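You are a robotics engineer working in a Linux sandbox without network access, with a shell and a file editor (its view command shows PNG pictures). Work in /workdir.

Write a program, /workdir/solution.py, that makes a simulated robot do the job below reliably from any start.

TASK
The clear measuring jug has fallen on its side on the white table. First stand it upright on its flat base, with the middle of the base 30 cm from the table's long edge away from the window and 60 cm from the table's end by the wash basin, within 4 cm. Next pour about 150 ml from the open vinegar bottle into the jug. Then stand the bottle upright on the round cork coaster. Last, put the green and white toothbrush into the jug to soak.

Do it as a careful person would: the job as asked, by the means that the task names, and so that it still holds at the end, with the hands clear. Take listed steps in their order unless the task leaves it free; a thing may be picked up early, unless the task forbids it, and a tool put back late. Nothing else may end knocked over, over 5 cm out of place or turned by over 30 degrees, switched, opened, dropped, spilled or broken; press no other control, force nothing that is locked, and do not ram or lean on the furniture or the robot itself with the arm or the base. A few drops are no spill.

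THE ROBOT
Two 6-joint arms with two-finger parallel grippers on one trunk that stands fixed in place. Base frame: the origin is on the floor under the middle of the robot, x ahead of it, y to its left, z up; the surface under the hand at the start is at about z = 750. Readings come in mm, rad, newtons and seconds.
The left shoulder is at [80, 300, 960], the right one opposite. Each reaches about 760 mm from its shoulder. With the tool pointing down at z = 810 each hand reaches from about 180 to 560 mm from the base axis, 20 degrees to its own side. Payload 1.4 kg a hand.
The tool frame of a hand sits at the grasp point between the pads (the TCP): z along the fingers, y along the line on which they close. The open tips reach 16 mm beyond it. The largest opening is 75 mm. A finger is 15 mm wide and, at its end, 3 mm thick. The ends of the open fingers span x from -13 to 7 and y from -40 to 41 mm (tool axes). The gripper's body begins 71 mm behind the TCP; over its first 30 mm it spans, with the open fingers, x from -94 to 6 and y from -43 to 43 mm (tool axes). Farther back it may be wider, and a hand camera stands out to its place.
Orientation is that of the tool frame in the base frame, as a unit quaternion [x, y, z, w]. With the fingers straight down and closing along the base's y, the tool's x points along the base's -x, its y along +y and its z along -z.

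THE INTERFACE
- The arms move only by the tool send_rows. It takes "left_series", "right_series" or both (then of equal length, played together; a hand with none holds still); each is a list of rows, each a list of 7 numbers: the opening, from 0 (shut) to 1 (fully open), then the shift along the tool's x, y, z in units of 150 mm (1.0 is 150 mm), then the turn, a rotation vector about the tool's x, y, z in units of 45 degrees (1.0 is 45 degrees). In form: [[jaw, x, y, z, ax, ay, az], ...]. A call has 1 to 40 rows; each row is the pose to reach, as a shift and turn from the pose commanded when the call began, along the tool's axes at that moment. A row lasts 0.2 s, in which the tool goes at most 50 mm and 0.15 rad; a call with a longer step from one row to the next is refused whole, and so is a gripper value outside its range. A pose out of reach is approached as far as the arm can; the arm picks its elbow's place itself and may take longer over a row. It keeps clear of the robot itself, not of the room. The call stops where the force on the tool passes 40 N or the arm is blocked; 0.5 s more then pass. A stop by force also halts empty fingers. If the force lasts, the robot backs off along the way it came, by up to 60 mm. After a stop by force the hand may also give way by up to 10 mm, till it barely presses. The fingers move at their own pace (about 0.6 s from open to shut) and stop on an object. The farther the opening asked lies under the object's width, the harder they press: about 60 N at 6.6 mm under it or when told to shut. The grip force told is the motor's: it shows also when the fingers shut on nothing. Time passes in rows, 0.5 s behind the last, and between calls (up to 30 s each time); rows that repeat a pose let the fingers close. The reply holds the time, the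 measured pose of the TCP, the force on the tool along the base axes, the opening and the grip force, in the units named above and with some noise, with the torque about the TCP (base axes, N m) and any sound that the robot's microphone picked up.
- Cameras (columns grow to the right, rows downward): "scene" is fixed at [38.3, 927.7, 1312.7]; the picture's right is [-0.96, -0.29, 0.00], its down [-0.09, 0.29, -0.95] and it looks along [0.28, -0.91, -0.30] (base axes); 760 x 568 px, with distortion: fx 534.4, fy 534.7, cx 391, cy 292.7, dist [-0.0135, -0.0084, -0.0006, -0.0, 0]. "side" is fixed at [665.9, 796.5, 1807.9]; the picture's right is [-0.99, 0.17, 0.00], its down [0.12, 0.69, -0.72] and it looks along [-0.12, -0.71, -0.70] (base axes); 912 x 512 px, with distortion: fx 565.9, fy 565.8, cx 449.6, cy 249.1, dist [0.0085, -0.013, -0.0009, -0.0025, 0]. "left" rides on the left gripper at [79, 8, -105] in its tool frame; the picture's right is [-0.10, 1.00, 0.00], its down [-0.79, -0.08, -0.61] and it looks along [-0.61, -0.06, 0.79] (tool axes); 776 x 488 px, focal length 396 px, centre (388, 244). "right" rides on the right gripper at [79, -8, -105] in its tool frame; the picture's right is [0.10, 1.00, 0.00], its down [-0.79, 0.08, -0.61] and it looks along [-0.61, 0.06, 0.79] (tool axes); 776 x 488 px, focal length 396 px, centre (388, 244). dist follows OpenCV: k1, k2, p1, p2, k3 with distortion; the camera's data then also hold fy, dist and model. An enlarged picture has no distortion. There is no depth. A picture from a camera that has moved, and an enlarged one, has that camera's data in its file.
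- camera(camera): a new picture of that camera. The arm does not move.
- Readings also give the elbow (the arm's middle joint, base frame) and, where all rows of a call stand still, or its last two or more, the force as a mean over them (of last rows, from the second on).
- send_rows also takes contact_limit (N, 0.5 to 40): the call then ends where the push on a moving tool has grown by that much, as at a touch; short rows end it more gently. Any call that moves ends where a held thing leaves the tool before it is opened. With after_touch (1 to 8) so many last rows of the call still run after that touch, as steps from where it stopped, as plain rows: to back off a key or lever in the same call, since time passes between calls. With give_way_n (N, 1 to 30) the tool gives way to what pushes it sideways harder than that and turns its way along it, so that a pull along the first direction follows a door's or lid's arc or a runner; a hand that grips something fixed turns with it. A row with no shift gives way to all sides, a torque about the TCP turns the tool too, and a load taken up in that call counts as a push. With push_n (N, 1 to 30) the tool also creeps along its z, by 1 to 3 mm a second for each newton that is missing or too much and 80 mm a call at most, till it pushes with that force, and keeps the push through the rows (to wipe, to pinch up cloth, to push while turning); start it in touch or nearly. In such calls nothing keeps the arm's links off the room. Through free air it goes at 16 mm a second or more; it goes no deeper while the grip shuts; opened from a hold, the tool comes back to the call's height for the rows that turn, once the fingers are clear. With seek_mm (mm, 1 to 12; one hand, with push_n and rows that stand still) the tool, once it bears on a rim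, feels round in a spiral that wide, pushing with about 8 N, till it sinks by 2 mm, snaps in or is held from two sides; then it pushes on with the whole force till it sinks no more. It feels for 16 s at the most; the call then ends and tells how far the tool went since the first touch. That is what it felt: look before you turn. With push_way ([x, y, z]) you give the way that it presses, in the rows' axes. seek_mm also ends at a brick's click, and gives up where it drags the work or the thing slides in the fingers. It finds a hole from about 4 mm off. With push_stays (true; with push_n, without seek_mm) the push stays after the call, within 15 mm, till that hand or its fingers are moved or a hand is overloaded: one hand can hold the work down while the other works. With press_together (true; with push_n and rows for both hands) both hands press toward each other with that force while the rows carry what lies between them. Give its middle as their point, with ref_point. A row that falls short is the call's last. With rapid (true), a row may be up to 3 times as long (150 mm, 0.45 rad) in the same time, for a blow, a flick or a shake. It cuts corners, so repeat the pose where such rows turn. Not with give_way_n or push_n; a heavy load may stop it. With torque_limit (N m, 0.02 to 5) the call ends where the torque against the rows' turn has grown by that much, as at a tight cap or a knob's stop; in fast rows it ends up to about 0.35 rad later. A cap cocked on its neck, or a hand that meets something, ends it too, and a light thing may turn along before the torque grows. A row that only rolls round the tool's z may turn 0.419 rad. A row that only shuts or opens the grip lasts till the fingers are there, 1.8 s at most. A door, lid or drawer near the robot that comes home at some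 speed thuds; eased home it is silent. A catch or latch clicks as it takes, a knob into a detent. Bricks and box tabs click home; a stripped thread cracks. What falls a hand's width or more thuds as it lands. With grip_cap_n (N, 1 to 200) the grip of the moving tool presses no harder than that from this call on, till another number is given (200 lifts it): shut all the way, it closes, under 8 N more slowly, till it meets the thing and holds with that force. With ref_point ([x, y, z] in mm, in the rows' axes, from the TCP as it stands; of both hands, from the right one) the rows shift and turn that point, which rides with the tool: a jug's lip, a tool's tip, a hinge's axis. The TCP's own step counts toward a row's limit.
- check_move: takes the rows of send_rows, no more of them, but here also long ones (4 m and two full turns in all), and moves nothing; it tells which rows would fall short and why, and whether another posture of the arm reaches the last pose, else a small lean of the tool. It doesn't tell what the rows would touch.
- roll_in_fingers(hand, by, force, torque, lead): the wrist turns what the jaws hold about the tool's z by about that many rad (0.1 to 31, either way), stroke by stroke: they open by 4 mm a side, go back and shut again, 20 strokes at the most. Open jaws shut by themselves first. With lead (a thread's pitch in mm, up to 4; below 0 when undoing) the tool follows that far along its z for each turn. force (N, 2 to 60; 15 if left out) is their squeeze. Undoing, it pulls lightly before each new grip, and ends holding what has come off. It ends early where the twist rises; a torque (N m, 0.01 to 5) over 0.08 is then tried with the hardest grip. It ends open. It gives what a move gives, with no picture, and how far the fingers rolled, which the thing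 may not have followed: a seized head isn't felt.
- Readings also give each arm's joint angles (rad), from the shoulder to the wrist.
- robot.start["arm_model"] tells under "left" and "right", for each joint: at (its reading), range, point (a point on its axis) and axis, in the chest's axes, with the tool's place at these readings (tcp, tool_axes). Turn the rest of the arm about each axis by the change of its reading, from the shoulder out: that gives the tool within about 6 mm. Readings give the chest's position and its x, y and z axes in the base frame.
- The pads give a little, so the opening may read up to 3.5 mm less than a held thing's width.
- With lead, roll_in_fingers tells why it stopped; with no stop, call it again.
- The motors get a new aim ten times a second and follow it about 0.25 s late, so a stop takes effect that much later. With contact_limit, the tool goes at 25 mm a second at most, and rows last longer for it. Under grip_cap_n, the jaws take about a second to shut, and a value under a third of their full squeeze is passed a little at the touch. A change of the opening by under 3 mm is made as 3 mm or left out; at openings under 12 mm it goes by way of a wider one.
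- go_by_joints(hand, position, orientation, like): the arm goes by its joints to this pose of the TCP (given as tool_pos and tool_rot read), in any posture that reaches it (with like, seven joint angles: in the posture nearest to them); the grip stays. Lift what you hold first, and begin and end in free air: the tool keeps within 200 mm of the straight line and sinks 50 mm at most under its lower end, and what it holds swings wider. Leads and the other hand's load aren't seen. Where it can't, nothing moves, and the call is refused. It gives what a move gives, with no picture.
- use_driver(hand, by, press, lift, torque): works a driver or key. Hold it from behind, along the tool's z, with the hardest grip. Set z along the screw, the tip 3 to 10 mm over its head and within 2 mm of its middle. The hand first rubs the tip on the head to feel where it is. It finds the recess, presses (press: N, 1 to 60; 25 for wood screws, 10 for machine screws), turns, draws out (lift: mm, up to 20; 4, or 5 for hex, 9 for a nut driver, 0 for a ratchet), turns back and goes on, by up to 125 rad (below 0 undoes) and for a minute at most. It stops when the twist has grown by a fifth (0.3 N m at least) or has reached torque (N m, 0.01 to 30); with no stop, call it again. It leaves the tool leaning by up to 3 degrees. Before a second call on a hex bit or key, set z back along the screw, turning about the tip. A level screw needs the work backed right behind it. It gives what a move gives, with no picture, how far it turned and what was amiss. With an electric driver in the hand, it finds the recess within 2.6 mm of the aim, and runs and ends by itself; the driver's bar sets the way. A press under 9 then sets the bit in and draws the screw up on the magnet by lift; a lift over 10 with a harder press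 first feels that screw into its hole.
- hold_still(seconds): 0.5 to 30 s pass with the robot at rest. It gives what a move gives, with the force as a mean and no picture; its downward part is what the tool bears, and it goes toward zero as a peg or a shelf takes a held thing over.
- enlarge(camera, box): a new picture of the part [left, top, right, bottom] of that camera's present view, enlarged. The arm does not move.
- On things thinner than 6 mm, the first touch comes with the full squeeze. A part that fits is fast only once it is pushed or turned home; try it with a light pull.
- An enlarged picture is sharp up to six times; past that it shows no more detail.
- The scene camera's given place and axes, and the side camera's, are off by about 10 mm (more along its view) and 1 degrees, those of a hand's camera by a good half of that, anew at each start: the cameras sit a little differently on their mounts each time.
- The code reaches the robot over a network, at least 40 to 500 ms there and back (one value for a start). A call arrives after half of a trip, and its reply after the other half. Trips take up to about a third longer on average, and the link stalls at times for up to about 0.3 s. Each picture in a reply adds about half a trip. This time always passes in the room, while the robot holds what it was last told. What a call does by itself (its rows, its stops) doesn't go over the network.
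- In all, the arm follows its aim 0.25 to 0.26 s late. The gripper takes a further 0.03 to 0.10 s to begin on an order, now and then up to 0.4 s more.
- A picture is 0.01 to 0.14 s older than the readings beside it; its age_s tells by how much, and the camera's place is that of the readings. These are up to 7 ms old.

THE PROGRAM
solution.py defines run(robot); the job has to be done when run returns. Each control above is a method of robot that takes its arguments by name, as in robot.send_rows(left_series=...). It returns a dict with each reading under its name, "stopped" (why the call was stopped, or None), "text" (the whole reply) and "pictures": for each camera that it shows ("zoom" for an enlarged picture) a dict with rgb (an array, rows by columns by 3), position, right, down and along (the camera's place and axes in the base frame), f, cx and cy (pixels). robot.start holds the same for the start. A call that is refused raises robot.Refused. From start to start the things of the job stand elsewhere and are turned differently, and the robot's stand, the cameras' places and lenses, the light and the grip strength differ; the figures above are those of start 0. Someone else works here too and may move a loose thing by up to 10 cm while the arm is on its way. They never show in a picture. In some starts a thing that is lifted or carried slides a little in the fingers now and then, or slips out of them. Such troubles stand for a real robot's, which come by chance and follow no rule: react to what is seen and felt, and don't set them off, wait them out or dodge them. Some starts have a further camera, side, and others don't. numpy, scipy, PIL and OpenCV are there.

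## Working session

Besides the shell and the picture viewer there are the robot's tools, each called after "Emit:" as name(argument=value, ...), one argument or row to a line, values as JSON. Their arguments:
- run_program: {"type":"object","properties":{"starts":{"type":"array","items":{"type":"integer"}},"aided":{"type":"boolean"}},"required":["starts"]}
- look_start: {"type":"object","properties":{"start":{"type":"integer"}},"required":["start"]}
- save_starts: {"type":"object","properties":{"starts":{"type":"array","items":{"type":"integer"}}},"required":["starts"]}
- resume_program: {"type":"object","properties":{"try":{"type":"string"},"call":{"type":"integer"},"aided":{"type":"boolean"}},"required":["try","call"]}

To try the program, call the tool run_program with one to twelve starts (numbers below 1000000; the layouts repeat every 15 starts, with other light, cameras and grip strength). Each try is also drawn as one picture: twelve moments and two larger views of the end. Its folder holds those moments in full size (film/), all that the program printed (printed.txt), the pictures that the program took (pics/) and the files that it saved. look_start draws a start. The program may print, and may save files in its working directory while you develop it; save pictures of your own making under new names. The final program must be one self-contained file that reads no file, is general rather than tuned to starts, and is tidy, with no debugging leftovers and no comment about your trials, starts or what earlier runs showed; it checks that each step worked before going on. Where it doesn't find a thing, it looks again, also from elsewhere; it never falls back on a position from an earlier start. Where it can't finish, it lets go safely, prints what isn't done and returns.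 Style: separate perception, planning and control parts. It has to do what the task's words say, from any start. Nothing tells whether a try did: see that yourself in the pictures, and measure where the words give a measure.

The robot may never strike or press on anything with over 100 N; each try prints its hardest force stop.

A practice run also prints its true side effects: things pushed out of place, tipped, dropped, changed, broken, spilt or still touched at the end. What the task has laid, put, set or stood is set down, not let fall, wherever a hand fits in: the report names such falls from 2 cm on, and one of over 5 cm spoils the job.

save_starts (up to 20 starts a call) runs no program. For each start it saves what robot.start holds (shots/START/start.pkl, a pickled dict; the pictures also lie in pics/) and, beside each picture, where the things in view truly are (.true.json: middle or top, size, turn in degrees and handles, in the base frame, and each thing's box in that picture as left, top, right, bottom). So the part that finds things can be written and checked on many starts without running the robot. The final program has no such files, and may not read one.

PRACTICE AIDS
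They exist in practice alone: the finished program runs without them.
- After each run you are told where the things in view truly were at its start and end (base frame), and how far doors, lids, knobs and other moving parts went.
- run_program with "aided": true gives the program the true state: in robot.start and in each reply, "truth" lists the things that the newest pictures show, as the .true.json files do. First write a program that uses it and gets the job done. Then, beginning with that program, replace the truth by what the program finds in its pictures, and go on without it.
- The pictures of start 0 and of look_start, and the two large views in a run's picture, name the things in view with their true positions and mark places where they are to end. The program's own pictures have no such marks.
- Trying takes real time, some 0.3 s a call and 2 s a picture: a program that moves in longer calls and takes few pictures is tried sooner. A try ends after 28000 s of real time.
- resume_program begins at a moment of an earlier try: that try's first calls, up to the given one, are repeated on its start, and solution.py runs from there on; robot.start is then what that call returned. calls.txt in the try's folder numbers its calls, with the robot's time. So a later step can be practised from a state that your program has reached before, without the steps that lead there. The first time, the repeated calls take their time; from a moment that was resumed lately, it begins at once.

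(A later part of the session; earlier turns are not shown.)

```bash
cd /workdir && cat src/c_planning.py src/c_plans.py
```

```text
# ======================================================================================
# Planning
# ======================================================================================

STAND = np.array([[-110, -470, 790], [150, 470, 857.0]])       # the plate that carries the arms
MAST = np.array([[-40, 0, 850], [-40, 0, 1700.0]])
JOINT_SLACK = 0.07
CLUTTER = 8.0                                                   # added to the table, for the low things on it
SAG_PER_KG, MOST_SAG = 90.0, 79.0                               # with more sag the robot takes the arm as blocked
PARKED = np.array([0, -0.3, 1.3, 1.3, np.pi / 2, 0])


def hand_spheres(side, opening):
    """Spheres (x, y, z, radius) that cover a hand, in its tool frame; the fingers come first."""
    levels = [(11, 3, (2, -4)), (0, 4, (2, -9)), (-14, 5, (1, -10, -20)), (-28, 7, (0, -16, -32)),
              (-43, 9, (-2, -20, -37, -54)), (-58, 11, (-4, -24, -44, -64, -84))]
    fingers = [(x, s * (opening / 2 + r), z, r) for s in (-1, 1) for z, r, xs in levels for x in xs]
    plate = [(x, y, -77, 15) for x in (-82, -63, -44, -25, -6) for y in (-31, -10, 10, 31)]
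    motors = [(-44, 0, z, 34) for z in (-105, -135, -165, -180)] + [(-83, 0, -97, 16)]
    y = 8 if side == "left" else -8
    camera = [(x, y, -120, 10) for x in (0, 18, 36, 54)] + [(80, y, -119, 21)]
    return np.array(fingers + plate + motors + camera, float)


FINGER_SPHERES = 38


def arm_spheres(kinematics, hand, q):
    """Centres (..., n, 3) and radii of spheres over the hand, the wrist and the two long links."""
    points, link, T = kinematics.chain(q)
    shoulder, elbow, end, wrist = np.moveaxis(points, -2, 0)
    links = [(wrist - 70 * link[..., 0], 46), (wrist + 40 * link[..., 0], 30), (end, 46)]
    links += [(elbow + s * (end - elbow), 44) for s in (0.8, 0.6, 0.4, 0.2)] + [(elbow, 56)]
    links += [(shoulder + s * (elbow - shoulder), 40) for s in (0.8, 0.6, 0.4, 0.2)]
    centres = np.concatenate([apply(T, hand[:, :3]), np.stack([c for c, _ in links], -2)], -2)
    return centres, np.r_[hand[:, 3], [r for _, r in links]]


def skin(centres, radii):
    """Points on the surfaces of spheres."""
    directions = unit([v for v in itertools.product((-1, 0, 1), repeat=3) if any(v)])
    return (centres[..., None, :] + radii[:, None, None] * directions).reshape(-1, 3)


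def with_sag(points, kg):
    """Points on an arm, and where the robot takes them to be: a loaded arm hangs below its command."""
    return np.vstack([points, points + SAG_PER_KG * kg * UP]) if abs(kg) > 0.1 else points


def segment_distance(points, a, b):
    a, b = a[..., None, :], b[..., None, :]
    s = np.clip(((points - a) * (b - a)).sum(-1) / ((b - a) ** 2).sum(-1), 0, 1)
    return np.linalg.norm(points - a - s[..., None] * (b - a), axis=-1)


class Space:
    """The free space of one arm, with what it holds, among the things on the table and the other arm."""

    def __init__(self, arm, other, other_q, clouds, limits, opening, load=None, kg=0.0):
        self.kinematics, self.limits, self.other_shoulder, self.kg = arm.kinematics, limits, other.kinematics.base, kg
        self.hand = hand_spheres(arm.side, opening)
        self.own, self.roll_sign = len(self.hand), 0
        if load is not None:
            self.hand = np.vstack([self.hand, np.c_[load, np.zeros(len(load))]])
        self.tree = cKDTree(np.vstack(list(clouds) + [[[0, 0, -1000]]]))
        centres, radii = self.other_spheres = arm_spheres(other.kinematics, hand_spheres(other.side, MAX_OPENING), other_q)
        column = other.kinematics.base + [[10, 0, 0], [0, 0, -60]]
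        self.other = cKDTree(with_sag(skin(np.vstack([centres, column]), np.r_[radii, 55, 55]), other.load - kg))

    def rolled(self, sign):
        """This space with the wrist rolled to one side only: camera uppermost, it cannot change sides and stay level."""
        space = copy.copy(self)
        space.roll_sign = sign
        return space

    def clearance(self, q, low=0.0, enough=60.0):
        """The least gap to anything, up to enough; the table counts as lower by low for fingers and load."""
        q = np.asarray(q, float)
        centres, radii = arm_spheres(self.kinematics, self.hand, q)
        held = len(self.hand)
        height = centres[..., 2] - TABLE_Z - CLUTTER
        height[..., :FINGER_SPHERES] += low
        height[..., self.own:held] += low
        gap = np.minimum(height, (self.limits[:, 3] - centres @ self.limits[:, :3].T).min(-1))
        outside = np.maximum(STAND[0] - centres, centres - STAND[1])
        gap = np.minimum(gap, np.linalg.norm(np.maximum(outside, 0), axis=-1))
        gap = np.minimum(gap, segment_distance(centres, *MAST) - 45)
        for tree, extra in ((self.tree, 0), (self.other, 20)):
            gap = np.minimum(gap, tree.query(centres, distance_upper_bound=enough + 75)[0] - extra)
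        gap = (gap - radii).min(-1)

        shoulder, elbow, end, _ = np.moveaxis(self.kinematics.chain(q)[0], -2, 0)
        base = self.kinematics.base
        near, size = centres[..., :held + 3, :], radii[:held + 3]
        own = np.minimum(segment_distance(near, base + [10, 0, 0], base - [0, 0, 100]) - 48,
                         segment_distance(near, shoulder, elbow) - 30) - size
        front = np.r_[:FINGER_SPHERES, self.own - 5:held]
        fore = segment_distance(centres[..., front, :], elbow, end) - 30 - radii[front]
        return np.minimum(np.minimum(gap, enough), np.minimum(own.min(-1), fore.min(-1)) + 10)

    def sag(self, q):
        """By how much the load draws the tool below its command."""
        points, link, T = self.kinematics.chain(q)
        levers = ((T[..., None, :3, 3] - points[..., :3, :]) * np.cross(link[..., None, :, 1], UP)).sum(-1)
        return 9.81e-3 * self.kg * (levers ** 2 / STIFFNESS[1:4]).sum(-1)

    def solve(self, T):
        """Joint angles for tool poses, and whether they are within easy reach."""
        q, slack = self.kinematics.inverse(T)
        return q, slack > JOINT_SLACK

    def rate(self, poses, low=0.0, wanted=30.0):
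        """How easily the tool goes through each series of poses (..., n, 4, 4): 1 is with ease, below 0 not at all."""
        q, slack = self.kinematics.inverse(poses)
        slack = slack.min(-1) - JOINT_SLACK
        smooth = np.abs(np.diff(q, axis=-2)).max((-1, -2)) < 0.45
        rating = np.where(smooth & (q[..., 0, 5] * self.roll_sign >= 0), np.minimum(slack / 0.3, 1), -1.0)
        rating = np.min([rating, np.sin(q[..., 4]).min(-1) / 0.35, (MOST_SAG - self.sag(q).max(-1)) / 14], axis=0)
        for part in np.array_split(np.flatnonzero(rating > 0), 1 + rating.size // 400):
            if len(part):
                gap = self.clearance(q.reshape(-1, *q.shape[-2:])[part], low, wanted).min(-1)
                rating.flat[part] = np.minimum(rating.flat[part], (gap - 4) / (wanted - 4))
        return rating

    def levelled(self, q, up):
        """Postures near q in which the tool's direction up is plumb."""
        T = self.kinematics.forward(q)
        now = T[..., :3, :3] @ up
        T[..., :3, :3] = turn(unit(np.cross(now, UP)) * np.arccos(np.clip(now[..., 2:], -1, 1))) @ T[..., :3, :3]
        return self.kinematics.inverse(T)

    def leg(self, a, b, up=None):
        """Postures from a to b, or None where they leave the arm's reach."""
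        q = np.linspace(a, b, int(np.abs(b - a).max() / 0.04) + 3)
        if up is None:
            return q
        q, slack = self.levelled(q, up)
        least = min(JOINT_SLACK / 2, slack[0], slack[-1])
        return q if slack.min() >= least and np.abs(np.diff(q, axis=0)).max() < 0.2 else None

    def is_free(self, q, ends, margin):
        """Whether postures keep the margin; near the ends (posture, gap) that gap is enough."""
        if q is None:
            return False
        need = np.min([np.minimum(margin, gap - 2 + 20 * np.abs(q - end).max(-1)) for end, gap in ends], axis=0)
        return all((self.clearance(q[part], enough=margin + 1) >= need[part]).all()
                   for part in (slice(3, None, 6), slice(None)) if len(q[part]))

    def route(self, start, goal, up=None, margin=25.0, tries=500):
        """A free path of postures, by a tree grown from both ends and then cut short; None if there is none."""
        ends = [(q, max(float(self.clearance(q)), -5.0)) for q in (start, goal)]

        def free(a, b):
            return self.is_free(self.leg(a, b, up), ends, margin)

        corners = [start, goal] if free(start, goal) else self.search(start, goal, up, margin, tries, free)
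        if corners is None:
            return None
        path, i = [], 0
        while i < len(corners) - 1:
            j = next(j for j in range(len(corners) - 1, i, -1) if j == i + 1 or free(corners[i], corners[j]))
            path.append(self.leg(corners[i], corners[j], up))
            i = j
        return np.vstack(path)

    def search(self, start, goal, up, margin, tries, free):
        rng = np.random.default_rng(0)
        count = 12 * tries
        spread = np.linspace(0.15, 0.9, count)[:, None]
        via = start + rng.uniform(0, 1, (count, 1)) * (goal - start) + spread * rng.normal(size=(count, 6))
        slack = self.kinematics.slack(via)
        if up is not None:
            via, slack = self.levelled(via, up)
        via = via[slack > JOINT_SLACK][:3 * tries]
        via = via[self.clearance(via) > margin + 5][:tries]
        length = np.linalg.norm(via - start, axis=1) + np.linalg.norm(via - goal, axis=1)
        trees = [[[start]], [[goal]]]
        for q in via[np.argsort(length)]:
            ways = []
            for tree in trees:
                nearest = sorted(tree, key=lambda way: np.linalg.norm(way[-1] - q))[:2]
                options = [tree[0]] + [way for way in nearest if way is not tree[0]]
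                way = next((way for way in options if free(way[-1], q)), None)
                if way is not None:
                    tree.append(way + [q])
                    ways.append(tree[-1])
            if len(ways) == 2:
                return ways[0] + ways[1][-2::-1]
        return None


def in_frame(points):
    """Whether points, given in a hand camera's axes, are in its picture and clear of the open fingers."""
    depth = np.maximum(points[..., 2], 1)
    x, y = np.abs(points[..., 0]) / depth, points[..., 1] / depth
    return (x < 0.9) & (-0.56 < y) & (y < 0.36) & ~((y > -0.16) & (0.2 < x) & (x < 0.52 + 1.05 * y))


def viewing_postures(space, mount, now, points, eye, count=10000):
    """Free postures, best first, whose camera shows the points from about the eye, or else from farther round them."""
    rng, middle = np.random.default_rng(1), points.mean(0)
    offset = rng.normal(size=(count, 3)) * np.geomspace(12, 200, count)[:, None]
    swing = rng.normal(size=count) * rng.permutation(np.geomspace(0.03, 1.2, count))
    eyes = middle + about(2, swing) @ (eye - middle) + offset
    aim = np.c_[rng.normal(0, 0.15, count), rng.normal(-0.24, 0.1, count), np.ones(count)]
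    R = tool_axes(middle - eyes, np.cross(middle - eyes, rng.normal(size=(count, 3))))
    cameras = pose(R @ np.swapaxes(tool_axes(aim, np.cross(aim, [1, 0, 0])), 1, 2), eyes)
    q, ok = space.solve(cameras @ inverse(mount))
    framed = in_frame(apply(inverse(cameras), points))
    cost = np.linalg.norm(offset, axis=1) / 50 + 2.5 * np.abs(swing) + 2 * np.linalg.norm(aim[:, :2] - [0, -0.24], axis=1)
    cost += 3 * np.maximum(0, np.abs(q[:, 4] - np.pi / 2) - 1.0) + 0.3 * np.linalg.norm(q - now, axis=1) + 10 * (1 - framed.mean(1))
    order, found = np.flatnonzero(ok)[np.argsort(cost[ok])], []
    centres, radii = (part[space.other_spheres[1] > 12] for part in space.other_spheres)
    for part in np.array_split(order, 1 + len(order) // 300):
        if not len(part) or len(found) > 20 and cost[part[0]] > np.sort(cost[found])[20]:
            break
        part = part[space.clearance(q[part], enough=36.0) > 35]
        hidden = (segment_distance(centres, cameras[part, None, :3, 3], points[None]) < radii).any(-1)
        cost[part] += 10 * (framed[part] & hidden).mean(1)
        found += list(part)
    return q[sorted(found, key=lambda k: cost[k])]


def way_up(space, tool, height):
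    """Poses that raise the tool as far as the arm can, a little aslant where that keeps it clearer of its neighbours."""
    ways = np.vstack([[0, 0, 0], circle(0.4, 0, 8)]) + UP
    poses = shift(ways[:, None] * np.linspace(0, height, 17)[:, None]) @ tool
    q, slack = space.kinematics.inverse(poses)
    reached = np.cumprod(slack >= np.minimum(JOINT_SLACK / 2, slack[:, :1]), axis=1) > 0
    gaps = np.minimum.accumulate(space.clearance(q[:, 1:], low=100, enough=25), axis=1) + space.clearance(q[:, 1:], 100, 25)
    best = (((gaps + 20) * reached[:, 1:]).mean(1) + 3 * (np.arange(len(ways)) == 0)).argmax()
    return poses[best, reached[best]]


class Scene:
    """Where the table and the things on it were last seen."""
    SHAPES = {"jug": Jug, "bottle": Bottle, "brush": Brush, "sprayer": Sprayer, "coaster": Coaster}
    TALL = ("jug", "bottle", "sprayer")

    def __init__(self):
        self.corner, self.poses, self.vinegar = None, {}, 0.0
        self.sought = dict.fromkeys(self.SHAPES)      # things to be looked for, with the place where each last was

    def __getitem__(self, name):
        return self.poses.get(name)

    def __setitem__(self, name, T):
        if T is not None:
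            self.poses[name] = T
            self.sought.pop(name, None)

    def doubt(self, *names):
        """These things are likely where they were, but have to be seen again."""
        self.sought.update({name: self[name][:3, 3] for name in names if name in self.poses})

    def lose(self, name):
        self.doubt(name)
        self.poses.pop(name, None)

    def lost_tall(self):
        return [name for name in self.TALL if name in self.sought and name not in self.poses]

    @property
    def jug_place(self):
        return apply(self.corner, [[FROM_LONG_EDGE, -FROM_END, 0]])[0]

    def area(self, near=None, reach=190.0):
        """The bounds in x and in y of the part of the table that is worked on, or of its part round a place."""
        bounds = np.array(WORK_AREA)
        if self.corner is not None:
            bounds[0, 0], bounds[1, 1] = self.corner[:2, 3] + [10, -10]
        if near is None:
            return bounds
        return np.clip(np.clip(near[:2], *bounds.T)[:, None] + [-reach, reach], bounds[:, :1], bounds[:, 1:])

    def clouds(self, without=()):
        return [apply(T, self.SHAPES[name].points()) for name, T in self.poses.items() if name not in without]

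    def ceiling(self, name, near):
        """A layer of points as high as a thing, over where it may stand."""
        return area_grid(TABLE_Z + self.SHAPES[name].HEIGHT, 25.0, self.area(near, 140.0)).reshape(-1, 3)

    def limits(self):
        """Half spaces that keep the arms off the dispenser, the basin and the wall."""
        if self.corner is None:
            return np.array([[1, 0, 0, 660], [0, 1, 0, 800], [0, -1, 0, 560.0]])
< truncated lines 287-299 >
...h"]
        if jug is None or brush is None or not is_upright(jug):
            return False
        x, y, z = apply(inverse(jug) @ brush, [[Brush.HALF, 0, 0]])[0]
        return np.hypot(x, y) < Jug.BASE_RADIUS and z < 25 and abs(brush[2, 0]) > 0.5


def backed(poses, lengths):
    """Tool poses (..., 4, 4) drawn back along the fingers by each of the lengths: (..., n, 4, 4)."""
    return poses[..., None, :, :] @ shift(-np.outer(lengths, UP))


def raised(poses, heights):
    return shift(np.outer(heights, UP)) @ poses[..., None, :, :]


def gap_to(clouds, points):
    """The least distance from each set of points (..., n, 3) to the clouds, up to 100."""
    tree = cKDTree(np.vstack(list(clouds) + [[[0, 0, -1000]]]))
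    return np.minimum(tree.query(points, distance_upper_bound=100)[0].min(-1), 100)


def fits_hand(grasps, shape, opening, least):
    """Which grasps (tool poses in the thing's frame) let the open hand come in without touching the thing."""
    hand, tree = hand_spheres("left", opening), cKDTree(shape.points(4.0))
    gap = tree.query(apply(backed(grasps, (0, 15, 30)), hand[:, :3]))[0] - hand[:, 3]
    return (gap[..., :FINGER_SPHERES].min((1, 2)) > least) & (gap[..., FINGER_SPHERES:].min((1, 2)) > 7)


Handling = collections.namedtuple("Handling", [
    "opening",      # with which the hand comes
    "standoffs",    # the distances from which it looks again
    "press",        # how far it sinks before it shuts, so that the fingertips surely touch the table
    "held",         # the range of its opening once the thing is held
    "mass",         # in kg
    "low",          # how much lower than elsewhere the fingers may go
    "lift",         # how high the thing is lifted
    "rest"])        # the height of the thing's origin when it rests on the table
HANDLING = {"jug": Handling(38.0, (80, 34), 0.0, (-1, 9), 0.12, 25.0, 60.0, 0.0),
            "bottle": Handling(MAX_OPENING, (85, 52), 0.0, (58, 70), 0.68, 25.0, 170.0, 0.0),
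            "brush": Handling(44.0, (90, 35), 5.0, (3, 18), 0.0, 60.0, 80.0, Brush.AXIS_Z)}


def jug_grasps():
    """Pinches of the wall at the rim, clear of handle and spout, with the fingers slanted along the rim."""
    grasps = np.array([pose(about(2, place)) @ pose(about(1, Jug.TAPER) @ tool_axes(-UP, [way, 0, 0]) @ about(1, -slant), [58, 0, 134])
                       for place in np.radians(np.r_[45:136:15, -135:-44:15]) for way in (1, -1)
                       for slant in np.radians([0, 20, 35, 45, 55])])
    return grasps[fits_hand(grasps, Jug, HANDLING["jug"].opening, 1.5)]


def bottle_grasps():
    """Grips round the body from the side, the fingers along x and a little downward."""
    grasps = np.array([pose(about(1, dip) @ tool_axes([1, 0, 0], [0, way, 0]), [0, 0, height]) @ shift([0, 0, 4])
                       for way in (1, -1) for height in (92, 106) for dip in np.radians([10, 18, 25, 34])])
    return grasps[fits_hand(grasps, Bottle, MAX_OPENING, 1.0)]


def camera_is_up(grasp):
    return grasp[2, 0] > 0


def brush_grasps():
    """Grips across the handle near its end, the fingers slanted toward the head."""
    grasps = []
    for x, way, slant in itertools.product((-84, -72), (1, -1), np.radians([-15, 0, 12, 24, 36])):
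        R = about(1, -slant) @ tool_axes(-UP, [0, way, 0])
        lowest = (np.array([[-9, 0, 13], [0, 0, 16], [7, 0, 16]]) @ R[2]).min()
        grasps.append(pose(R, np.array([x, 0, 0]) - R[:, 2] * (lowest + Brush.AXIS_Z - 1.5) / R[2, 2]))
    return np.array(grasps)


def rate_pick(space, name, tools):
    way = np.concatenate([backed(tools, np.linspace(HANDLING[name].standoffs[0], 0, 4)), raised(tools, (25, 50))], -3)
    return space.rate(way, HANDLING[name].low)


def rate_place(space, name, tools):
    way = np.concatenate([raised(tools, (50, 25)), backed(tools, np.linspace(0, HANDLING[name].standoffs[0], 4))], -3)
    return space.rate(way, HANDLING[name].low)


def ranked(rating, count):
    """Index tuples of the best ratings above zero."""
    order = np.argsort(-rating, axis=None)[:count]
    return [np.unravel_index(k, rating.shape) for k in order if rating.flat[k] > 0]


def best_rating(options):
    return options[0][0] if options else -1.0


def joint_rating(*ratings):
    """Mostly the worst of the ratings; the others decide between equals."""
    ratings = np.broadcast_arrays(*ratings)
    return np.min(ratings, axis=0) * (1 + 0.3 * np.mean(np.clip(ratings, 0, 1), axis=0))


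def jug_goals(scene):
    """The jug's poses at its place, and how well each leaves room round it; the handle should not face the bottle."""
    goals = pose(about(2, np.radians(np.arange(0, 360, 10))), scene.jug_place)
    room = (gap_to(scene.clouds(without=("jug", "brush")), apply(goals, Jug.points(15))) - 8) / 35
    return goals, np.minimum(room, 1.0 - 0.35 * np.maximum(0, goals[:, :3, 0] @ unit([-0.5, 1, 0])))


def plan_jug(space, scene):
    """Options (rating, grasp), best first, for taking the jug to its place."""
    grasps, (goals, room) = jug_grasps(), jug_goals(scene)
    pick = rate_pick(space, "jug", scene["jug"] @ grasps)
    grasps, pick = grasps[pick > 0], pick[pick > 0]
    if not len(grasps):
        return []
    rating = joint_rating(pick[:, None], rate_place(space, "jug", goals @ grasps[:, None]), room).max(1)
    return [(rating[k], grasps[k]) for k, in ranked(rating, 5)]


def spun(T, step=10):
    return T @ pose(about(2, np.radians(np.arange(0, 360, step))))


class Pour:
    """The held bottle's poses as it tips toward a heading, its lip as low over the jug as bottle and hand allow."""
    TILTS = np.radians(np.arange(0, 111, 5))
    LIP = np.array([Bottle.LIP_RADIUS, 0, Bottle.HEIGHT])
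    SHORT = np.interp(np.degrees(TILTS), [0, 15, 45, 110], [120, 100, 20, 20])     # of the jug's middle
    LEAST = np.interp(np.degrees(TILTS), [0, 60], [Bottle.HEIGHT + HANDLING["bottle"].lift, Jug.HEIGHT + 28])

    def __init__(self, grasp, spin, way):
        self.way, self.spin = way, spin
        hand = hand_spheres("left", 2 * Bottle.RADIUS)
        body = np.vstack([Bottle.points(6.0), skin(apply(grasp, hand[:, :3]), hand[:, 3] + 6)]) @ about(2, spin).T
        body = (body - self.LIP) @ np.swapaxes(about(1, self.TILTS), 1, 2)
        aside = np.maximum(np.hypot(body[..., 0] - self.SHORT[:, None], body[..., 1]) - Jug.RIM_RADIUS - 8, 0)
        heights = (np.where(aside < 14, Jug.HEIGHT + np.sqrt(np.maximum(14 ** 2 - aside ** 2, 0)), 42) - body[..., 2]).max(1)
        self.heights = np.maximum(np.maximum.accumulate(heights[::-1])[::-1], self.LEAST)

    def poses(self, jug, degrees):
        """Bottle poses (ways, tilts, 4, 4)."""
        way, tilts = np.asarray(self.way)[..., None], np.radians(degrees)
        lip = jug[:3, 3] - np.interp(tilts, self.TILTS, self.SHORT)[:, None] * heading(way)
        lip = lip + np.interp(tilts, self.TILTS, self.heights)[:, None] * UP
        return pose(about(2, way) @ about(1, tilts), lip) @ shift(-self.LIP) @ pose(about(2, self.spin))


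def plan_pour(space, scene, grasp):
    """Options (rating, pour), best first."""
    ways = np.radians(np.arange(0, 360, 15))
    spins = np.radians(np.arange(-90, 91, 22.5)) - np.arctan2(grasp[1, 2], grasp[0, 2])
    others = scene.clouds(without=("bottle", "jug")) + [apply(scene["jug"], np.vstack([Jug.HANDLE, [-72, 0, Jug.HEIGHT]]))]
    toward_watcher = heading(ways) @ unit((space.other_shoulder - scene["jug"][:3, 3]) * [0.3, 1, 0])
    open_view = np.interp(toward_watcher, [-1, -0.5, 0, 1], [0.05, 0.3, 0.75, 1.0])
    rating = []
    for spin in spins:
        pour = Pour(grasp, spin, ways)
        bottles = pour.poses(scene["jug"], np.arange(0, 101, 10))
        room = gap_to(others, apply(bottles, Bottle.points(25))).min(-1)
        drop = np.interp(np.radians(70), pour.TILTS, pour.heights) - Jug.HEIGHT
        rating.append(joint_rating(space.rate(bottles @ grasp, wanted=16.0), (room - 8) / 14, min(1, 45 / drop), open_view))
    rating = np.array(rating)
    return [(rating[k, m], Pour(grasp, spins[k], ways[m])) for k, m in ranked(rating, 8)]


class Dose:
    """How far to tip the bottle next: each degree frees about as much vinegar, which then runs out over some seconds."""
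    FIRST, LAST, ML_PER_DEGREE, LAG = 68.0, 102.0, 25.0, 3.5

    def __init__(self, amount):
        self.amount, self.tilt, self.pending, self.flowing, self.steps = amount, self.FIRST, 0.0, False, 0

    def restart(self, amount):
        """Go on from a settled amount; a top-up goes back to the last tilt and at least one step further."""
        self.amount, self.pending, self.steps = amount, 0.3 * self.pending, 0

    def advance(self):
        if self.flowing:
            wanted = np.clip(0.7 * (AMOUNT_ML - self.amount) + 5, 15, 60)
            step = np.clip((wanted - self.pending) / self.ML_PER_DEGREE, 0, 2)
        else:
            step = (3.0 if self.tilt < 76 else 2.0) if self.amount < 70 else 1.0
        self.tilt, self.pending, self.steps = self.tilt + step, self.pending + step * self.ML_PER_DEGREE, self.steps + 1

    def note(self, reading, seconds):
        """Take in the gauge's reading; where ripples hide the level, go by what should have run."""
        run = self.pending * (1 - np.exp(-seconds / self.LAG))
        self.pending -= run
        self.flowing = self.flowing or reading > self.amount + 8
        if self.flowing:
            self.amount = reading if reading > self.amount - 8 else self.amount + run

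    @property
    def complete(self):
        return self.tilt > self.LAST or self.flowing and self.steps > 0 and self.amount + 0.6 * self.pending + 7 > AMOUNT_ML


def plan_set_down(space, name, goals, grasp, liking=1.0):
    """Options (rating, goal), best first."""
    rating = joint_rating(rate_place(space, name, goals @ grasp), liking)
    return [(rating[k], goals[k]) for k, in ranked(rating, 8)]


def coaster_goals(scene):
    return spun(shift(scene["coaster"][:3, 3] + Coaster.HEIGHT * UP))


def plan_coaster(space, scene, grasp):
    return plan_set_down(space, "bottle", coaster_goals(scene), grasp)


def resting_goals(scene, name, origin, textures):
    """Poses in which a thing rests on the table round its origin, and how well each keeps near it and clear of the rest."""
    offsets = np.vstack([[0, 0, 0], circle(60, 0, 6), circle(120, 0, 12), circle(180, 0, 12)])
    goals = spun(shift(np.r_[origin[:2], TABLE_Z + HANDLING[name].rest] + offsets)[:, None], 20).reshape(-1, 4, 4)
    points, area = apply(goals, Scene.SHAPES[name].points(20)), scene.area()
    inside = ((points[..., :2] > area[:, 0]) & (points[..., :2] < area[:, 1] - 60)).all((1, 2))
    away = np.hypot(*(goals[:, :2, 3] - origin[:2]).T)
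    plain = np.max([texture.plain_share(points * [1, 1, 0]) for texture in textures], axis=0)
    missing = [lathe([0, 50], [0, 150], 15) * [1, 1, 0] + np.r_[place[:2], TABLE_Z] for other, place in scene.sought.items()
               if place is not None and scene[other] is None and other != "brush"]
    rating = np.min([(gap_to(scene.clouds(without=(name,)), points) - 8) / 30, 0.2 + gap_to(missing, points) / 20,
                     1 - away / 400, np.where(away < 1, 1, 0.1 + 0.9 * plain ** 12)], axis=0)
    return goals, np.where(inside, rating, -1.0)


def bottle_holds(space, scene, needs):
    """The ways (space, grasp, rating) of holding the bottle with which all the plans in needs can be carried out."""
    for grasp in bottle_grasps():
        for sign in (1, -1) if camera_is_up(grasp) else (0,):
            ratings = [0.7 if sign else 1.0]
            for plan in needs:
                ratings.append(min(best_rating(plan(space.rolled(sign), scene, grasp)), 1.0) if ratings[-1] > 0 else -1.0)
            if ratings[-1] > 0:
                yield space.rolled(sign), grasp, ratings


def plan_bottle(space, scene, needs):
    """Options (rating, grasp), best first, for taking the bottle."""
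    options = []
    for room, grasp, ratings in bottle_holds(space, scene, needs):
        grasps = spun(np.eye(4)) @ grasp
        rating = joint_rating(rate_pick(room, "bottle", scene["bottle"] @ grasps), *ratings)
        options += [(rating[k], grasps[k]) for k, in ranked(rating, 3)]
    return sorted(options, key=lambda option: -option[0])[:8]


def rate_bottle_places(space, scene, standing, needs):
    """How well the bottle can be taken, from any side, where it stands in each of the poses."""
    rating = np.full(len(standing), -1.0)
    for room, grasp, ratings in bottle_holds(space, scene, needs):
        rating = np.maximum(rating, np.minimum(rate_pick(room, "bottle", standing @ grasp), min(ratings)))
    return np.where(distance(standing[:, None], standing) < 1, rating, -1.0).max(1)


def brush_goals(scene):
    """Poses of the brush with its head on the jug's floor and its handle leaning toward the far rim."""
    ways, leans, spins = np.meshgrid(np.radians(np.arange(0, 360, 20)), np.radians([6, 15, 24]),
                                     np.radians(np.arange(0, 360, 30)), indexing="ij")
    R = about(2, ways) @ about(1, np.pi / 2 - leans) @ about(0, spins)
    head = scene["jug"][:3, 3] + heading(ways) * 30 + (Jug.FLOOR + 7) * UP
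    spout = np.abs(heading(ways) @ scene["jug"][:3, 0])
    return (pose(R, head) @ shift([-Brush.HALF, 0, 0])).reshape(-1, 4, 4), (1 - 1.2 * (0.42 - leans) - 0.05 * spout).ravel()


def plan_dip(space, scene, grasp):
    """Options (rating, goal), best first, for lowering the brush into the jug from above its rim."""
    goals, liking = brush_goals(scene)
    tools = goals @ grasp
    way = np.concatenate([raised(tools, np.linspace(Jug.HEIGHT + 25, 0, 5)), backed(tools, (25, 50))], -3)
    rating = joint_rating(space.rate(way, wanted=16.0), liking)
    return [(rating[k], goals[k]) for k, in ranked(rating, 8)]


def rate_brush_grasps(space, scene, lying):
    """How well each grasp takes the brush from each of its lying poses into the jug: (poses, grasps)."""
    grasps = brush_grasps()
    pick = rate_pick(space, "brush", lying[:, None] @ grasps)
    dip = [best_rating(plan_dip(space, scene, g)) if p > 0 else -1 for g, p in zip(grasps, pick.max(0))]
    return joint_rating(pick, dip)


def rate_brush_places(space, scene, lying):
    return rate_brush_grasps(space, scene, lying).max(1)


def plan_brush(space, scene):
    """Options (rating, grasp), best first, for a grasp with which the brush goes into the jug."""
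    rating, grasps = rate_brush_grasps(space, scene, scene["brush"][None])[0], brush_grasps()
    return [(rating[k], grasps[k]) for k, in ranked(rating, 4)]


def plan_brush_move(space, scene):
    """Options (rating, grasp), best first, for just taking the brush up."""
    grasps = np.concatenate([shift([x, 0, 0]) @ brush_grasps() for x in (0, 40, 90)])
    rating = joint_rating(rate_pick(space, "brush", scene["brush"] @ grasps), 1 - np.abs(grasps[:, 0, 2]))
    return [(rating[k], grasps[k]) for k, in ranked(rating, 4)]
```

```bash
cd /workdir && cat src/d_control.py src/b_vinegar.py; cat dev/harness.py dev/r_full.py dev/ed.py dev/sum.py
```

```text
# ======================================================================================
# Control
# ======================================================================================

class Trouble(Exception):
    """A step did not go as planned."""


class Lost(Trouble):
    """A thing is not where it was taken to be."""


class Stopped(Trouble):
    """An arm was stopped on its way, and may have touched something."""


def tool_reading(reply, side):
    return pose(Rotation.from_quat(reply[side + "_tool_rot"]).as_matrix(), reply[side + "_tool_pos"])


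class Arm:
    """Moves one arm along true tool poses. The calibration turns them into what the motors must read."""
    DRAG = np.array([0.0025, 0.001, 0.001, 0.001, 0.004, 0.004])      # rad lost to friction without any torque
    FRICTION = np.array([0.1, 0.105, 0.095, 0.07, 0.07, 0.07])        # share of the torque that friction takes

    def __init__(self, robot, side, calibration):
        self.robot, self.side, self.calibration = robot, side, calibration
        self.kinematics = calibration.kinematics[side]
        self.grip, self.load = 1.0, 0.0       # the opening asked for, and the kg that the hand bears
        self.holds, self.held = None, None    # the name of the thing in the hand, and its pose in the tool frame
        self.trim = np.zeros((2, 6))          # what the joints need beyond the reckoned lead: always, and the way they go
        self.way = np.zeros(6)                # how each joint last went against its friction, from -1 to 1
        self.read(robot.start)
        self.aim = self.reading
        self.command = self.kinematics.forward(self.reading)

    def read(self, reply):
        """The joint angles are taken from the tool's pose, which is told more finely, where the two agree."""
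        self.reply, self.opening = reply, reply[self.side + "_width"]
        told = np.array(reply[self.side + "_joint angles"])[JOINTS]
        fine = self.kinematics.inverse(tool_reading(reply, self.side))[0]
        self.reading = fine if np.abs(fine - told).max() < 0.004 else told

    @property
    def pose(self):
        return self.calibration.tool(self.side, self.reading, self.load)

    @property
    def q(self):
        return self.kinematics.inverse(self.pose)[0]

    def lead(self, q, load):
        """By how much the command must lead the soft joints to bear a load, and to overcome their friction."""
        own, total = gravity_torques(self.kinematics, q, 0.0), gravity_torques(self.kinematics, q, load)
        return (own - total) / STIFFNESS, self.DRAG + self.FRICTION * np.abs(total) / STIFFNESS

    def commanded(self, q):
        return self.kinematics.forward(np.clip(q, self.kinematics.low + 0.005, self.kinematics.high - 0.005))

    def send(self, commands, **options):
        """Send commanded poses as rows. Returns why the arm stopped, or None."""
        steps = inverse(self.command) @ commands
        rows = np.c_[np.full(len(steps), self.grip), steps[:, :3, 3] / 150, turn_of(steps) / (np.pi / 4)]
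        self.read(self.robot.send_rows(**{self.side + "_series": rows.tolist()}, **options))
        self.command = commands[-1]
        stopped = self.reply["stopped"] or next((str(v) for k, v in self.reply.items() if "out of reach" in k), None)
        if not stopped or self.only_sagged(stopped):
            return None
        self.load = self.load if self.opening > 1.5 else 0.0
        self.aim, self.trim = self.reading, np.zeros((2, 6))
        self.take_command(self.commanded(self.reading + 0.85 * self.lead(self.reading, self.load)[0]))
        return stopped

    def only_sagged(self, stopped):
        """Whether a loaded arm that was taken as blocked gets to its aim after all."""
        def miss():
            return distance(*self.kinematics.forward(np.array([self.reading, self.aim])))
        print("  STOP", stopped, round(miss()))  # DEBUG
        return "blocked" in stopped and self.load > 0.3 and miss() < 90 and self.take_command(self.command) and miss() < 25

    def take_command(self, command):
        """A stop replaces the commanded pose by one that is not told: give the arm a known one again."""
        self.command = command
        try:
            self.read(self.robot.go_by_joints(hand=self.side, position=command[:3, 3].tolist(),
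                                              orientation=Rotation.from_matrix(command[:3, :3]).as_quat().tolist(),
                                              like=self.reply[self.side + "_joint angles"]))
        except self.robot.Refused:
            return False
        return True

    def drive(self, q, sag, friction, **options):
        """One call through joint readings, each led against the load and against friction."""
        way, ways = np.zeros(6), []
        for step in np.diff(np.vstack([self.reading, q]), axis=0):
            way = np.clip(way + np.clip(step / 0.002, -0.7, 0.7), -1, 1)
            ways.append(way)
        led, self.way = q + sag + self.trim[0] + np.array(ways) * np.maximum(friction + self.trim[1], 0), way
        if np.abs(sag[-1]).max() > 0.04:
            # the robot takes an arm that rests far from its command as blocked, unless it reads a force to match:
            # friction bears some of the load at the shoulder and the wrist, and the elbow keeps its strain
            strain = np.r_[way[0], np.sign(sag[-1, 1:4]) * [-0.7, 1.6, -0.3], way[4:]]
            led, self.way = np.vstack([led, np.tile(led[-1] + (strain - way) * friction[-1], (4, 1))]), np.zeros(6)
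        commands = self.commanded(led)
        first = between(self.command, commands[0], int(row_count(self.command, commands[0])) + 2)[1:-1]
        self.aim = q[-1]
        return self.send(np.concatenate([first, commands]), **options)

    def follow(self, poses, speed=1.0, loads=None, **options):
        """Go through true tool poses, starting and ending gently. Returns why the arm stopped, or None."""
        loads = np.full(len(poses), self.load) if loads is None else loads
        q = self.calibration.readings(self.side, poses, loads)
        q += np.linspace(1, 0, len(q))[:, None] * (self.reading - q[0])
        sag, friction = self.lead(q, loads)
        T = self.kinematics.forward(q + sag)
        done = np.r_[0, np.cumsum(np.maximum(row_count(T[:-1], T[1:]), np.abs(np.diff(q, axis=0)).max(1) / 0.14) + 1e-6)]
        calls = int(done[-1] / speed / 30) + 1
        rows = np.arange(int(done[-1] / speed / calls) + 4) + 0.5
        at = np.cumsum(np.tile(np.minimum(3, np.minimum(rows, rows[::-1])), calls))
        table = np.stack([np.interp(at / at[-1] * done[-1], done, c) for c in np.c_[q, sag, friction, loads].T], -1)
        for part in np.split(table, calls):
            self.load = part[-1, 18]
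            stopped = self.drive(*np.split(part[:, :18], 3, axis=1), **options)
            if stopped:
                return stopped
        return None

    def run(self, poses, speed=1.0, loads=None):
        stopped = self.follow(poses, speed, loads)
        if stopped:
            raise Stopped(f"the {self.side} arm was stopped: {stopped}")

    def travel(self, path, speed=1.0):
        self.trim = np.zeros((2, 6))
        self.run(self.kinematics.forward(path), speed)

    def slide(self, goal, speed=0.5):
        """A straight move to a true tool pose."""
        self.run(between(self.pose, goal, 12), speed)

    def learn(self):
        """Take in by how much the last move fell short in free air: as friction, as bias and as weight."""
        shares = np.array([1 - self.way ** 2 / 2, self.way / 2])
        self.trim, self.aim = np.clip(self.trim + shares * (self.aim - self.reading), -0.06, 0.06), self.reading
        if self.load > 0.2:
            per_kg, friction = self.lead(self.reading, 1.0)
            more = (per_kg / friction ** 2) @ self.trim[0] / ((per_kg / friction ** 2) @ per_kg)
            self.load += more
            self.trim[0] -= more * per_kg

    def move_to(self, goal, speed=0.5, within=2.5):
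        """A straight move, repeated until the soft joints have brought the tool to this true pose."""
        log = []  # DEBUG
        for _ in range(4):
            self.slide(goal, speed)
            self.learn()
            miss = max(distance(self.pose, goal), 100 * np.linalg.norm(turn_of(inverse(goal) @ self.pose)))
            log.append(round(miss, 1))  # DEBUG
            if miss < within:
                break
        print("  move", *log, "load %.2f" % self.load)  # DEBUG

    def bear(self, load):
        """Take up a load, or leave it to the table, without moving."""
        self.trim = np.zeros((2, 6))
        self.run(np.repeat(self.pose[None], 8, 0), 0.2, np.linspace(self.load, load, 8))

    def rest(self):
        """Take the strain off the joints' friction, so that the arm does not creep."""
        self.aim = self.reading
        self.send(self.commanded(self.reading + self.lead(self.reading, self.load)[0])[None])

    def set_grip(self, opening, rows=4, **options):
        self.grip = float(np.clip(opening / MAX_OPENING, 0, 1))
        self.send(np.repeat(self.command[None], rows, 0), **options)

    def wait(self, seconds):
        self.read(self.robot.hold_still(seconds=seconds))


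def row_count(A, B):
    """How many rows the steps between poses take, with some room to spare."""
    return np.maximum(distance(A, B) / 40, np.linalg.norm(turn_of(inverse(A) @ B), axis=-1) / 0.12)


class Eyes:
    """Takes pictures with the hands' cameras and ties each into the calibration."""

    def __init__(self, robot, arms, calibration, scene):
        self.robot, self.arms, self.calibration, self.scene = robot, arms, calibration, scene

    def look(self, arm, tie=True):
        arm.wait(0.5)
        view = View(self.robot.camera(camera=arm.side)["pictures"][arm.side], arm.side, arm.reading, arm.opening, arm.load)
        self.calibration.add(view)
        self.mask(view)
        if tie and self.calibration.connect(len(self.calibration.views) - 1, reach=24):
            self.calibration.solve(rounds=4)
        return view

    def enlarge(self, view, points):
        """A new, sharper picture of the points, while the arm still stands where it took the view."""
        pixels, size = view.project(points), np.array(view.rgb.shape[1::-1], float)
        box = size * np.clip((np.ptp(pixels, axis=0) / size).max() * 1.25, 1 / 6, 1)
        corner = np.clip((pixels.min(0) + pixels.max(0) - box) / 2, 0, size - box)
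        reply = self.robot.enlarge(camera=view.side, box=np.r_[corner, corner + box].round().tolist())
        part = View(reply["pictures"]["zoom"], view.side, view.q, view.opening, view.load, whole=view)
        self.mask(part)
        return part

    def mask(self, view):
        """Mark what the arms hide, and where known things hide the table."""
        to_camera = inverse(view.pose)
        for piece in hand_outlines(view.opening):
            view.hide(apply(inverse(self.calibration.mount(view.side)), piece), 0.015 if self.calibration.fingertips else 0.06)
        for arm in self.arms.values():
            hand = hand_spheres(arm.side, arm.opening)
            centres, radii = arm_spheres(arm.kinematics, hand, arm.q)
            for k in range(len(hand) + 3 if arm.side == view.side else 0, len(radii)):
                view.hide(apply(to_camera, skin(centres[k:k + 1], radii[k:k + 1])), 0.005)
            if arm.holds:
                self.scene[arm.holds] = arm.pose @ arm.held
        for cloud in self.scene.clouds():
            view.hide(apply(to_camera, cloud), 0.02, view.bare)


def make_calibration(start):
    chest = np.array(start["chest position"])
    kinematics = {side: Kinematics(start["arm_model"][side], chest) for side in SIDES}
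    mounts = {}
    for side in SIDES:
        picture = start["pictures"][side]
        axes = Rotation.from_matrix(np.stack([picture[k] for k in ("right", "down", "along")], -1)).as_matrix()
        mounts[side] = inverse(tool_reading(start, side)) @ pose(axes, picture["position"])
    return Calibration(kinematics, mounts)


class Gauge:
    """Reads how much vinegar the jug holds, from enlarged pictures of a camera that stands still beside it.

    The jug's wall is unrolled and compared with the first picture: the level shows as a step in brightness all round.
    """
    HEIGHTS = np.arange(-4, 45, 0.25)
    DRIFT = 20                                # pixels by which the resting arm may creep

    def __init__(self, view, jug):
        self.jug = fit_outline([view.whole, view], jug_body, jug, [0, 0, 0, 3, 3, 1.5], (0, 0, 0), (2, 1.4, 1, 0.7, 0, 0))
        self.support = agreement([view], jug_body, self.jug)[0]
        beside = np.ones_like(view.mask)
        view.hide(apply(inverse(view.pose) @ self.jug, lathe([0, 60], [54, 58], 10)), 0.0, beside)
        self.centre, self.surroundings, self.first = view.centre, self.detail(view) * (1 - beside), self.walls(view)
        rings = [ring(Jug.radius(h) - Jug.WALL, h, 72) for h in self.HEIGHTS]
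        lines = edge_support(view, lambda eye, n: rings, self.jug[None])[0].reshape(len(rings), -1).mean(1)
        self.floor = self.HEIGHTS[(lines - 0.03 * (self.HEIGHTS - 2) ** 2).argmax()]

    @staticmethod
    def detail(view):
        return np.tanh((blur(view.grey, 1.2) - blur(view.grey, 4.0)) / 0.04) * view.mask

    def walls(self, view):
        """The brightness of the near and of the far wall, by height and angle, and where they are in view."""
        x, y, _ = apply(inverse(self.jug), [view.position])[0]
        angles = np.arctan2(y, x) + np.linspace(-1, 1, 160) + [[0], [np.pi]]
        points = heading(angles)[:, None] * (Jug.radius(self.HEIGHTS) - Jug.WALL)[:, None, None] + self.HEIGHTS[:, None, None] * UP
        pixels = view.project(apply(self.jug, points))
        return lookup(blur(view.grey, 1.0), pixels), lookup(view.mask, pixels)

    def read(self, view, known=0.0):
        """The amount in ml; 0 while the level has not risen from the known amount, None if the jug has gone."""
        inner = np.s_[self.DRIFT:-self.DRIFT]
        match = cv2.matchTemplate(self.detail(view), self.surroundings[inner, inner], cv2.TM_CCORR)
        view.centre = self.centre + np.array(np.unravel_index(match.argmax(), match.shape))[::-1] - self.DRIFT
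        if agreement([view], jug_body, self.jug)[0] < 0.4 * self.support:
            return None
        brightness, shown = self.walls(view)
        change = np.array([cv2.GaussianBlur(wall, (0, 0), 9, sigmaY=3) for wall in brightness - self.first[0]])
        steps = np.tanh(np.abs(np.gradient(change, axis=1)) / 0.005) * shown
        profile = steps.sum((0, 2)) / (shown.sum((0, 2)) + 1)
        self.profile = profile  # DEBUG
        depths = self.HEIGHTS - self.floor
        amounts = np.pi * (Jug.radius(Jug.FLOOR + depths / 2) - Jug.WALL) ** 2 * depths / 1000
        above = np.where(amounts > known + 22, profile, 0)
        if above.max() < 0.5:
            return known + 12.0 if profile.max() > 0.42 else 0.0
        top = np.maximum(above - 0.7 * above.max(), 0) * (np.abs(depths - depths[above.argmax()]) < 3)
        return top @ amounts / top.sum()
# ---- development harness ----
import pickle, os, resource, time, traceback
import builtins
_LOG = open("log.txt", "w")
def print(*a, **k):
    builtins.print(*a, **{**k, "file": _LOG, "flush": True})
    if a and str(a[0]).lstrip().startswith(("Trouble", "Not", "The jug", "STOP", "SOUND", "Traceback", "Error")): builtins.print(*a, flush=True)
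class _Counting:
    def __init__(s, robot, n=0): s.r, s.n, s.start, s.Refused, s.t = robot, n, robot.start, robot.Refused, 0
    def __getattr__(s, k):
        f = getattr(s.r, k)
        def call(**kw):
            out = f(**kw); s.n += 1; s.t = out.get("time_s", s.t)
            if out.get("sound"): print("  SOUND", s.n, out["sound"])
            if out.get("truth"): _TRUTH[s.n] = out["truth"]
            return out
        return call
class _P(pickle.Pickler):
    def persistent_id(s, o):
        if isinstance(o, type) and globals().get(o.__name__) is o and o.__module__ == Job.__module__: return o.__name__
        if isinstance(o, _Counting): return "robot"
def _load(path, robot=None):
    u = pickle.Unpickler(open(path, "rb")); u.persistent_load = lambda k: robot if k == "robot" else globals()[k]
    return u.load()
def _save(o, path):
    with open(path, "wb") as f: _P(f).dump(o)
def _checkpoint(job, name):
    r = job.eyes.robot; _save((job, r.n), f"cp_{r.n}.pkl")
    print(f"== {name}: call {r.n}, t {r.t:.0f}, cpu {time.process_time():.0f}, mem {resource.getrusage(0).ru_maxrss >> 10}", flush=True)
_SENDS, _TRUTH = [], {}
def _patch():
    send, mask = Arm.send, Eyes.mask
    def logged(s, commands, **kw):
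        q0, c0 = s.reading, s.kinematics.inverse(s.command)[0]; out = send(s, commands, **kw)
        _SENDS.append((s.robot.n, s.side, s.load, q0, c0, s.kinematics.inverse(commands)[0], s.reading, out, s.reply[s.side + "_contact_force"], s.reply[s.side + "_moment"], s.opening)); return out
    Arm.send = logged
    def masked(s, view):
        mask(s, view); os.makedirs("views", exist_ok=True)
        _save((view, dict(s.scene.poses), {k: (a.pose, a.held, a.holds) for k, a in s.arms.items()}), f"views/{s.robot.n:04d}.pkl")
    Eyes.mask = masked
    def wrap(name):
        f = getattr(Job, name)
        def g(s, *a, **k):
            _checkpoint(s, name)
            if name in _STOP: raise SystemExit
            return f(s, *a, **k)
        setattr(Job, name, g)
    for name in ("stand_jug", "pour", "put_bottle", "soak_brush", "finish"): wrap(name)
_STOP = []
def _start(robot, path=None):
    _patch(); r = _Counting(robot)
    if path is None: return Job(r)
    job, r.n = _load(path, r)
    return job
def _run(job):
    try:
        job.work(); job.finish()
    except SystemExit: pass
    except Exception: print("Traceback", traceback.format_exc()[-900:])
    finally: _save(_SENDS, "sends.pkl"); _save(_TRUTH, "truth.pkl")
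def run(robot):
    _run(_start(robot))
def edit(p):
    global s,path
    path='/workdir/src/'+p; s=open(path).read()
def rep(a,b,n=1):
    global s
    assert s.count(a)==n,(s.count(a),a)
    s=s.replace(a,b)
def cut(a,b,new):
    global s
    i=s.index(a); j=s.index(b,i) if b else len(s); s=s[:i]+new+s[j:]
def save(): open(path,'w').write(s)
import sys,re,glob
for run in sorted(sum([glob.glob(f'/workdir/runs/{a}*') for a in sys.argv[1:]],[])):
    L=open(run+'/log.txt').read().splitlines(); print('##',run[14:])
    print(' moves',' '.join('/'.join(l.split()[1:-2]) for l in L if l.startswith('  move') and (len(l.split())>5 or float(l.split()[-3])>3.5)))
    print(' ',' | '.join(re.sub(r'\s+',' ',l.strip()) for l in L if l.startswith(('  down','  plans'))))
    print(' ',' '.join(re.sub(r'/\d+/[\d.]+s','',' '.join(x for x in l.split() if not re.match(r'[\d.]+:0/',x))) for l in L if re.match(r'\d\d\.\d:|  settled|  gauge',l)))
```

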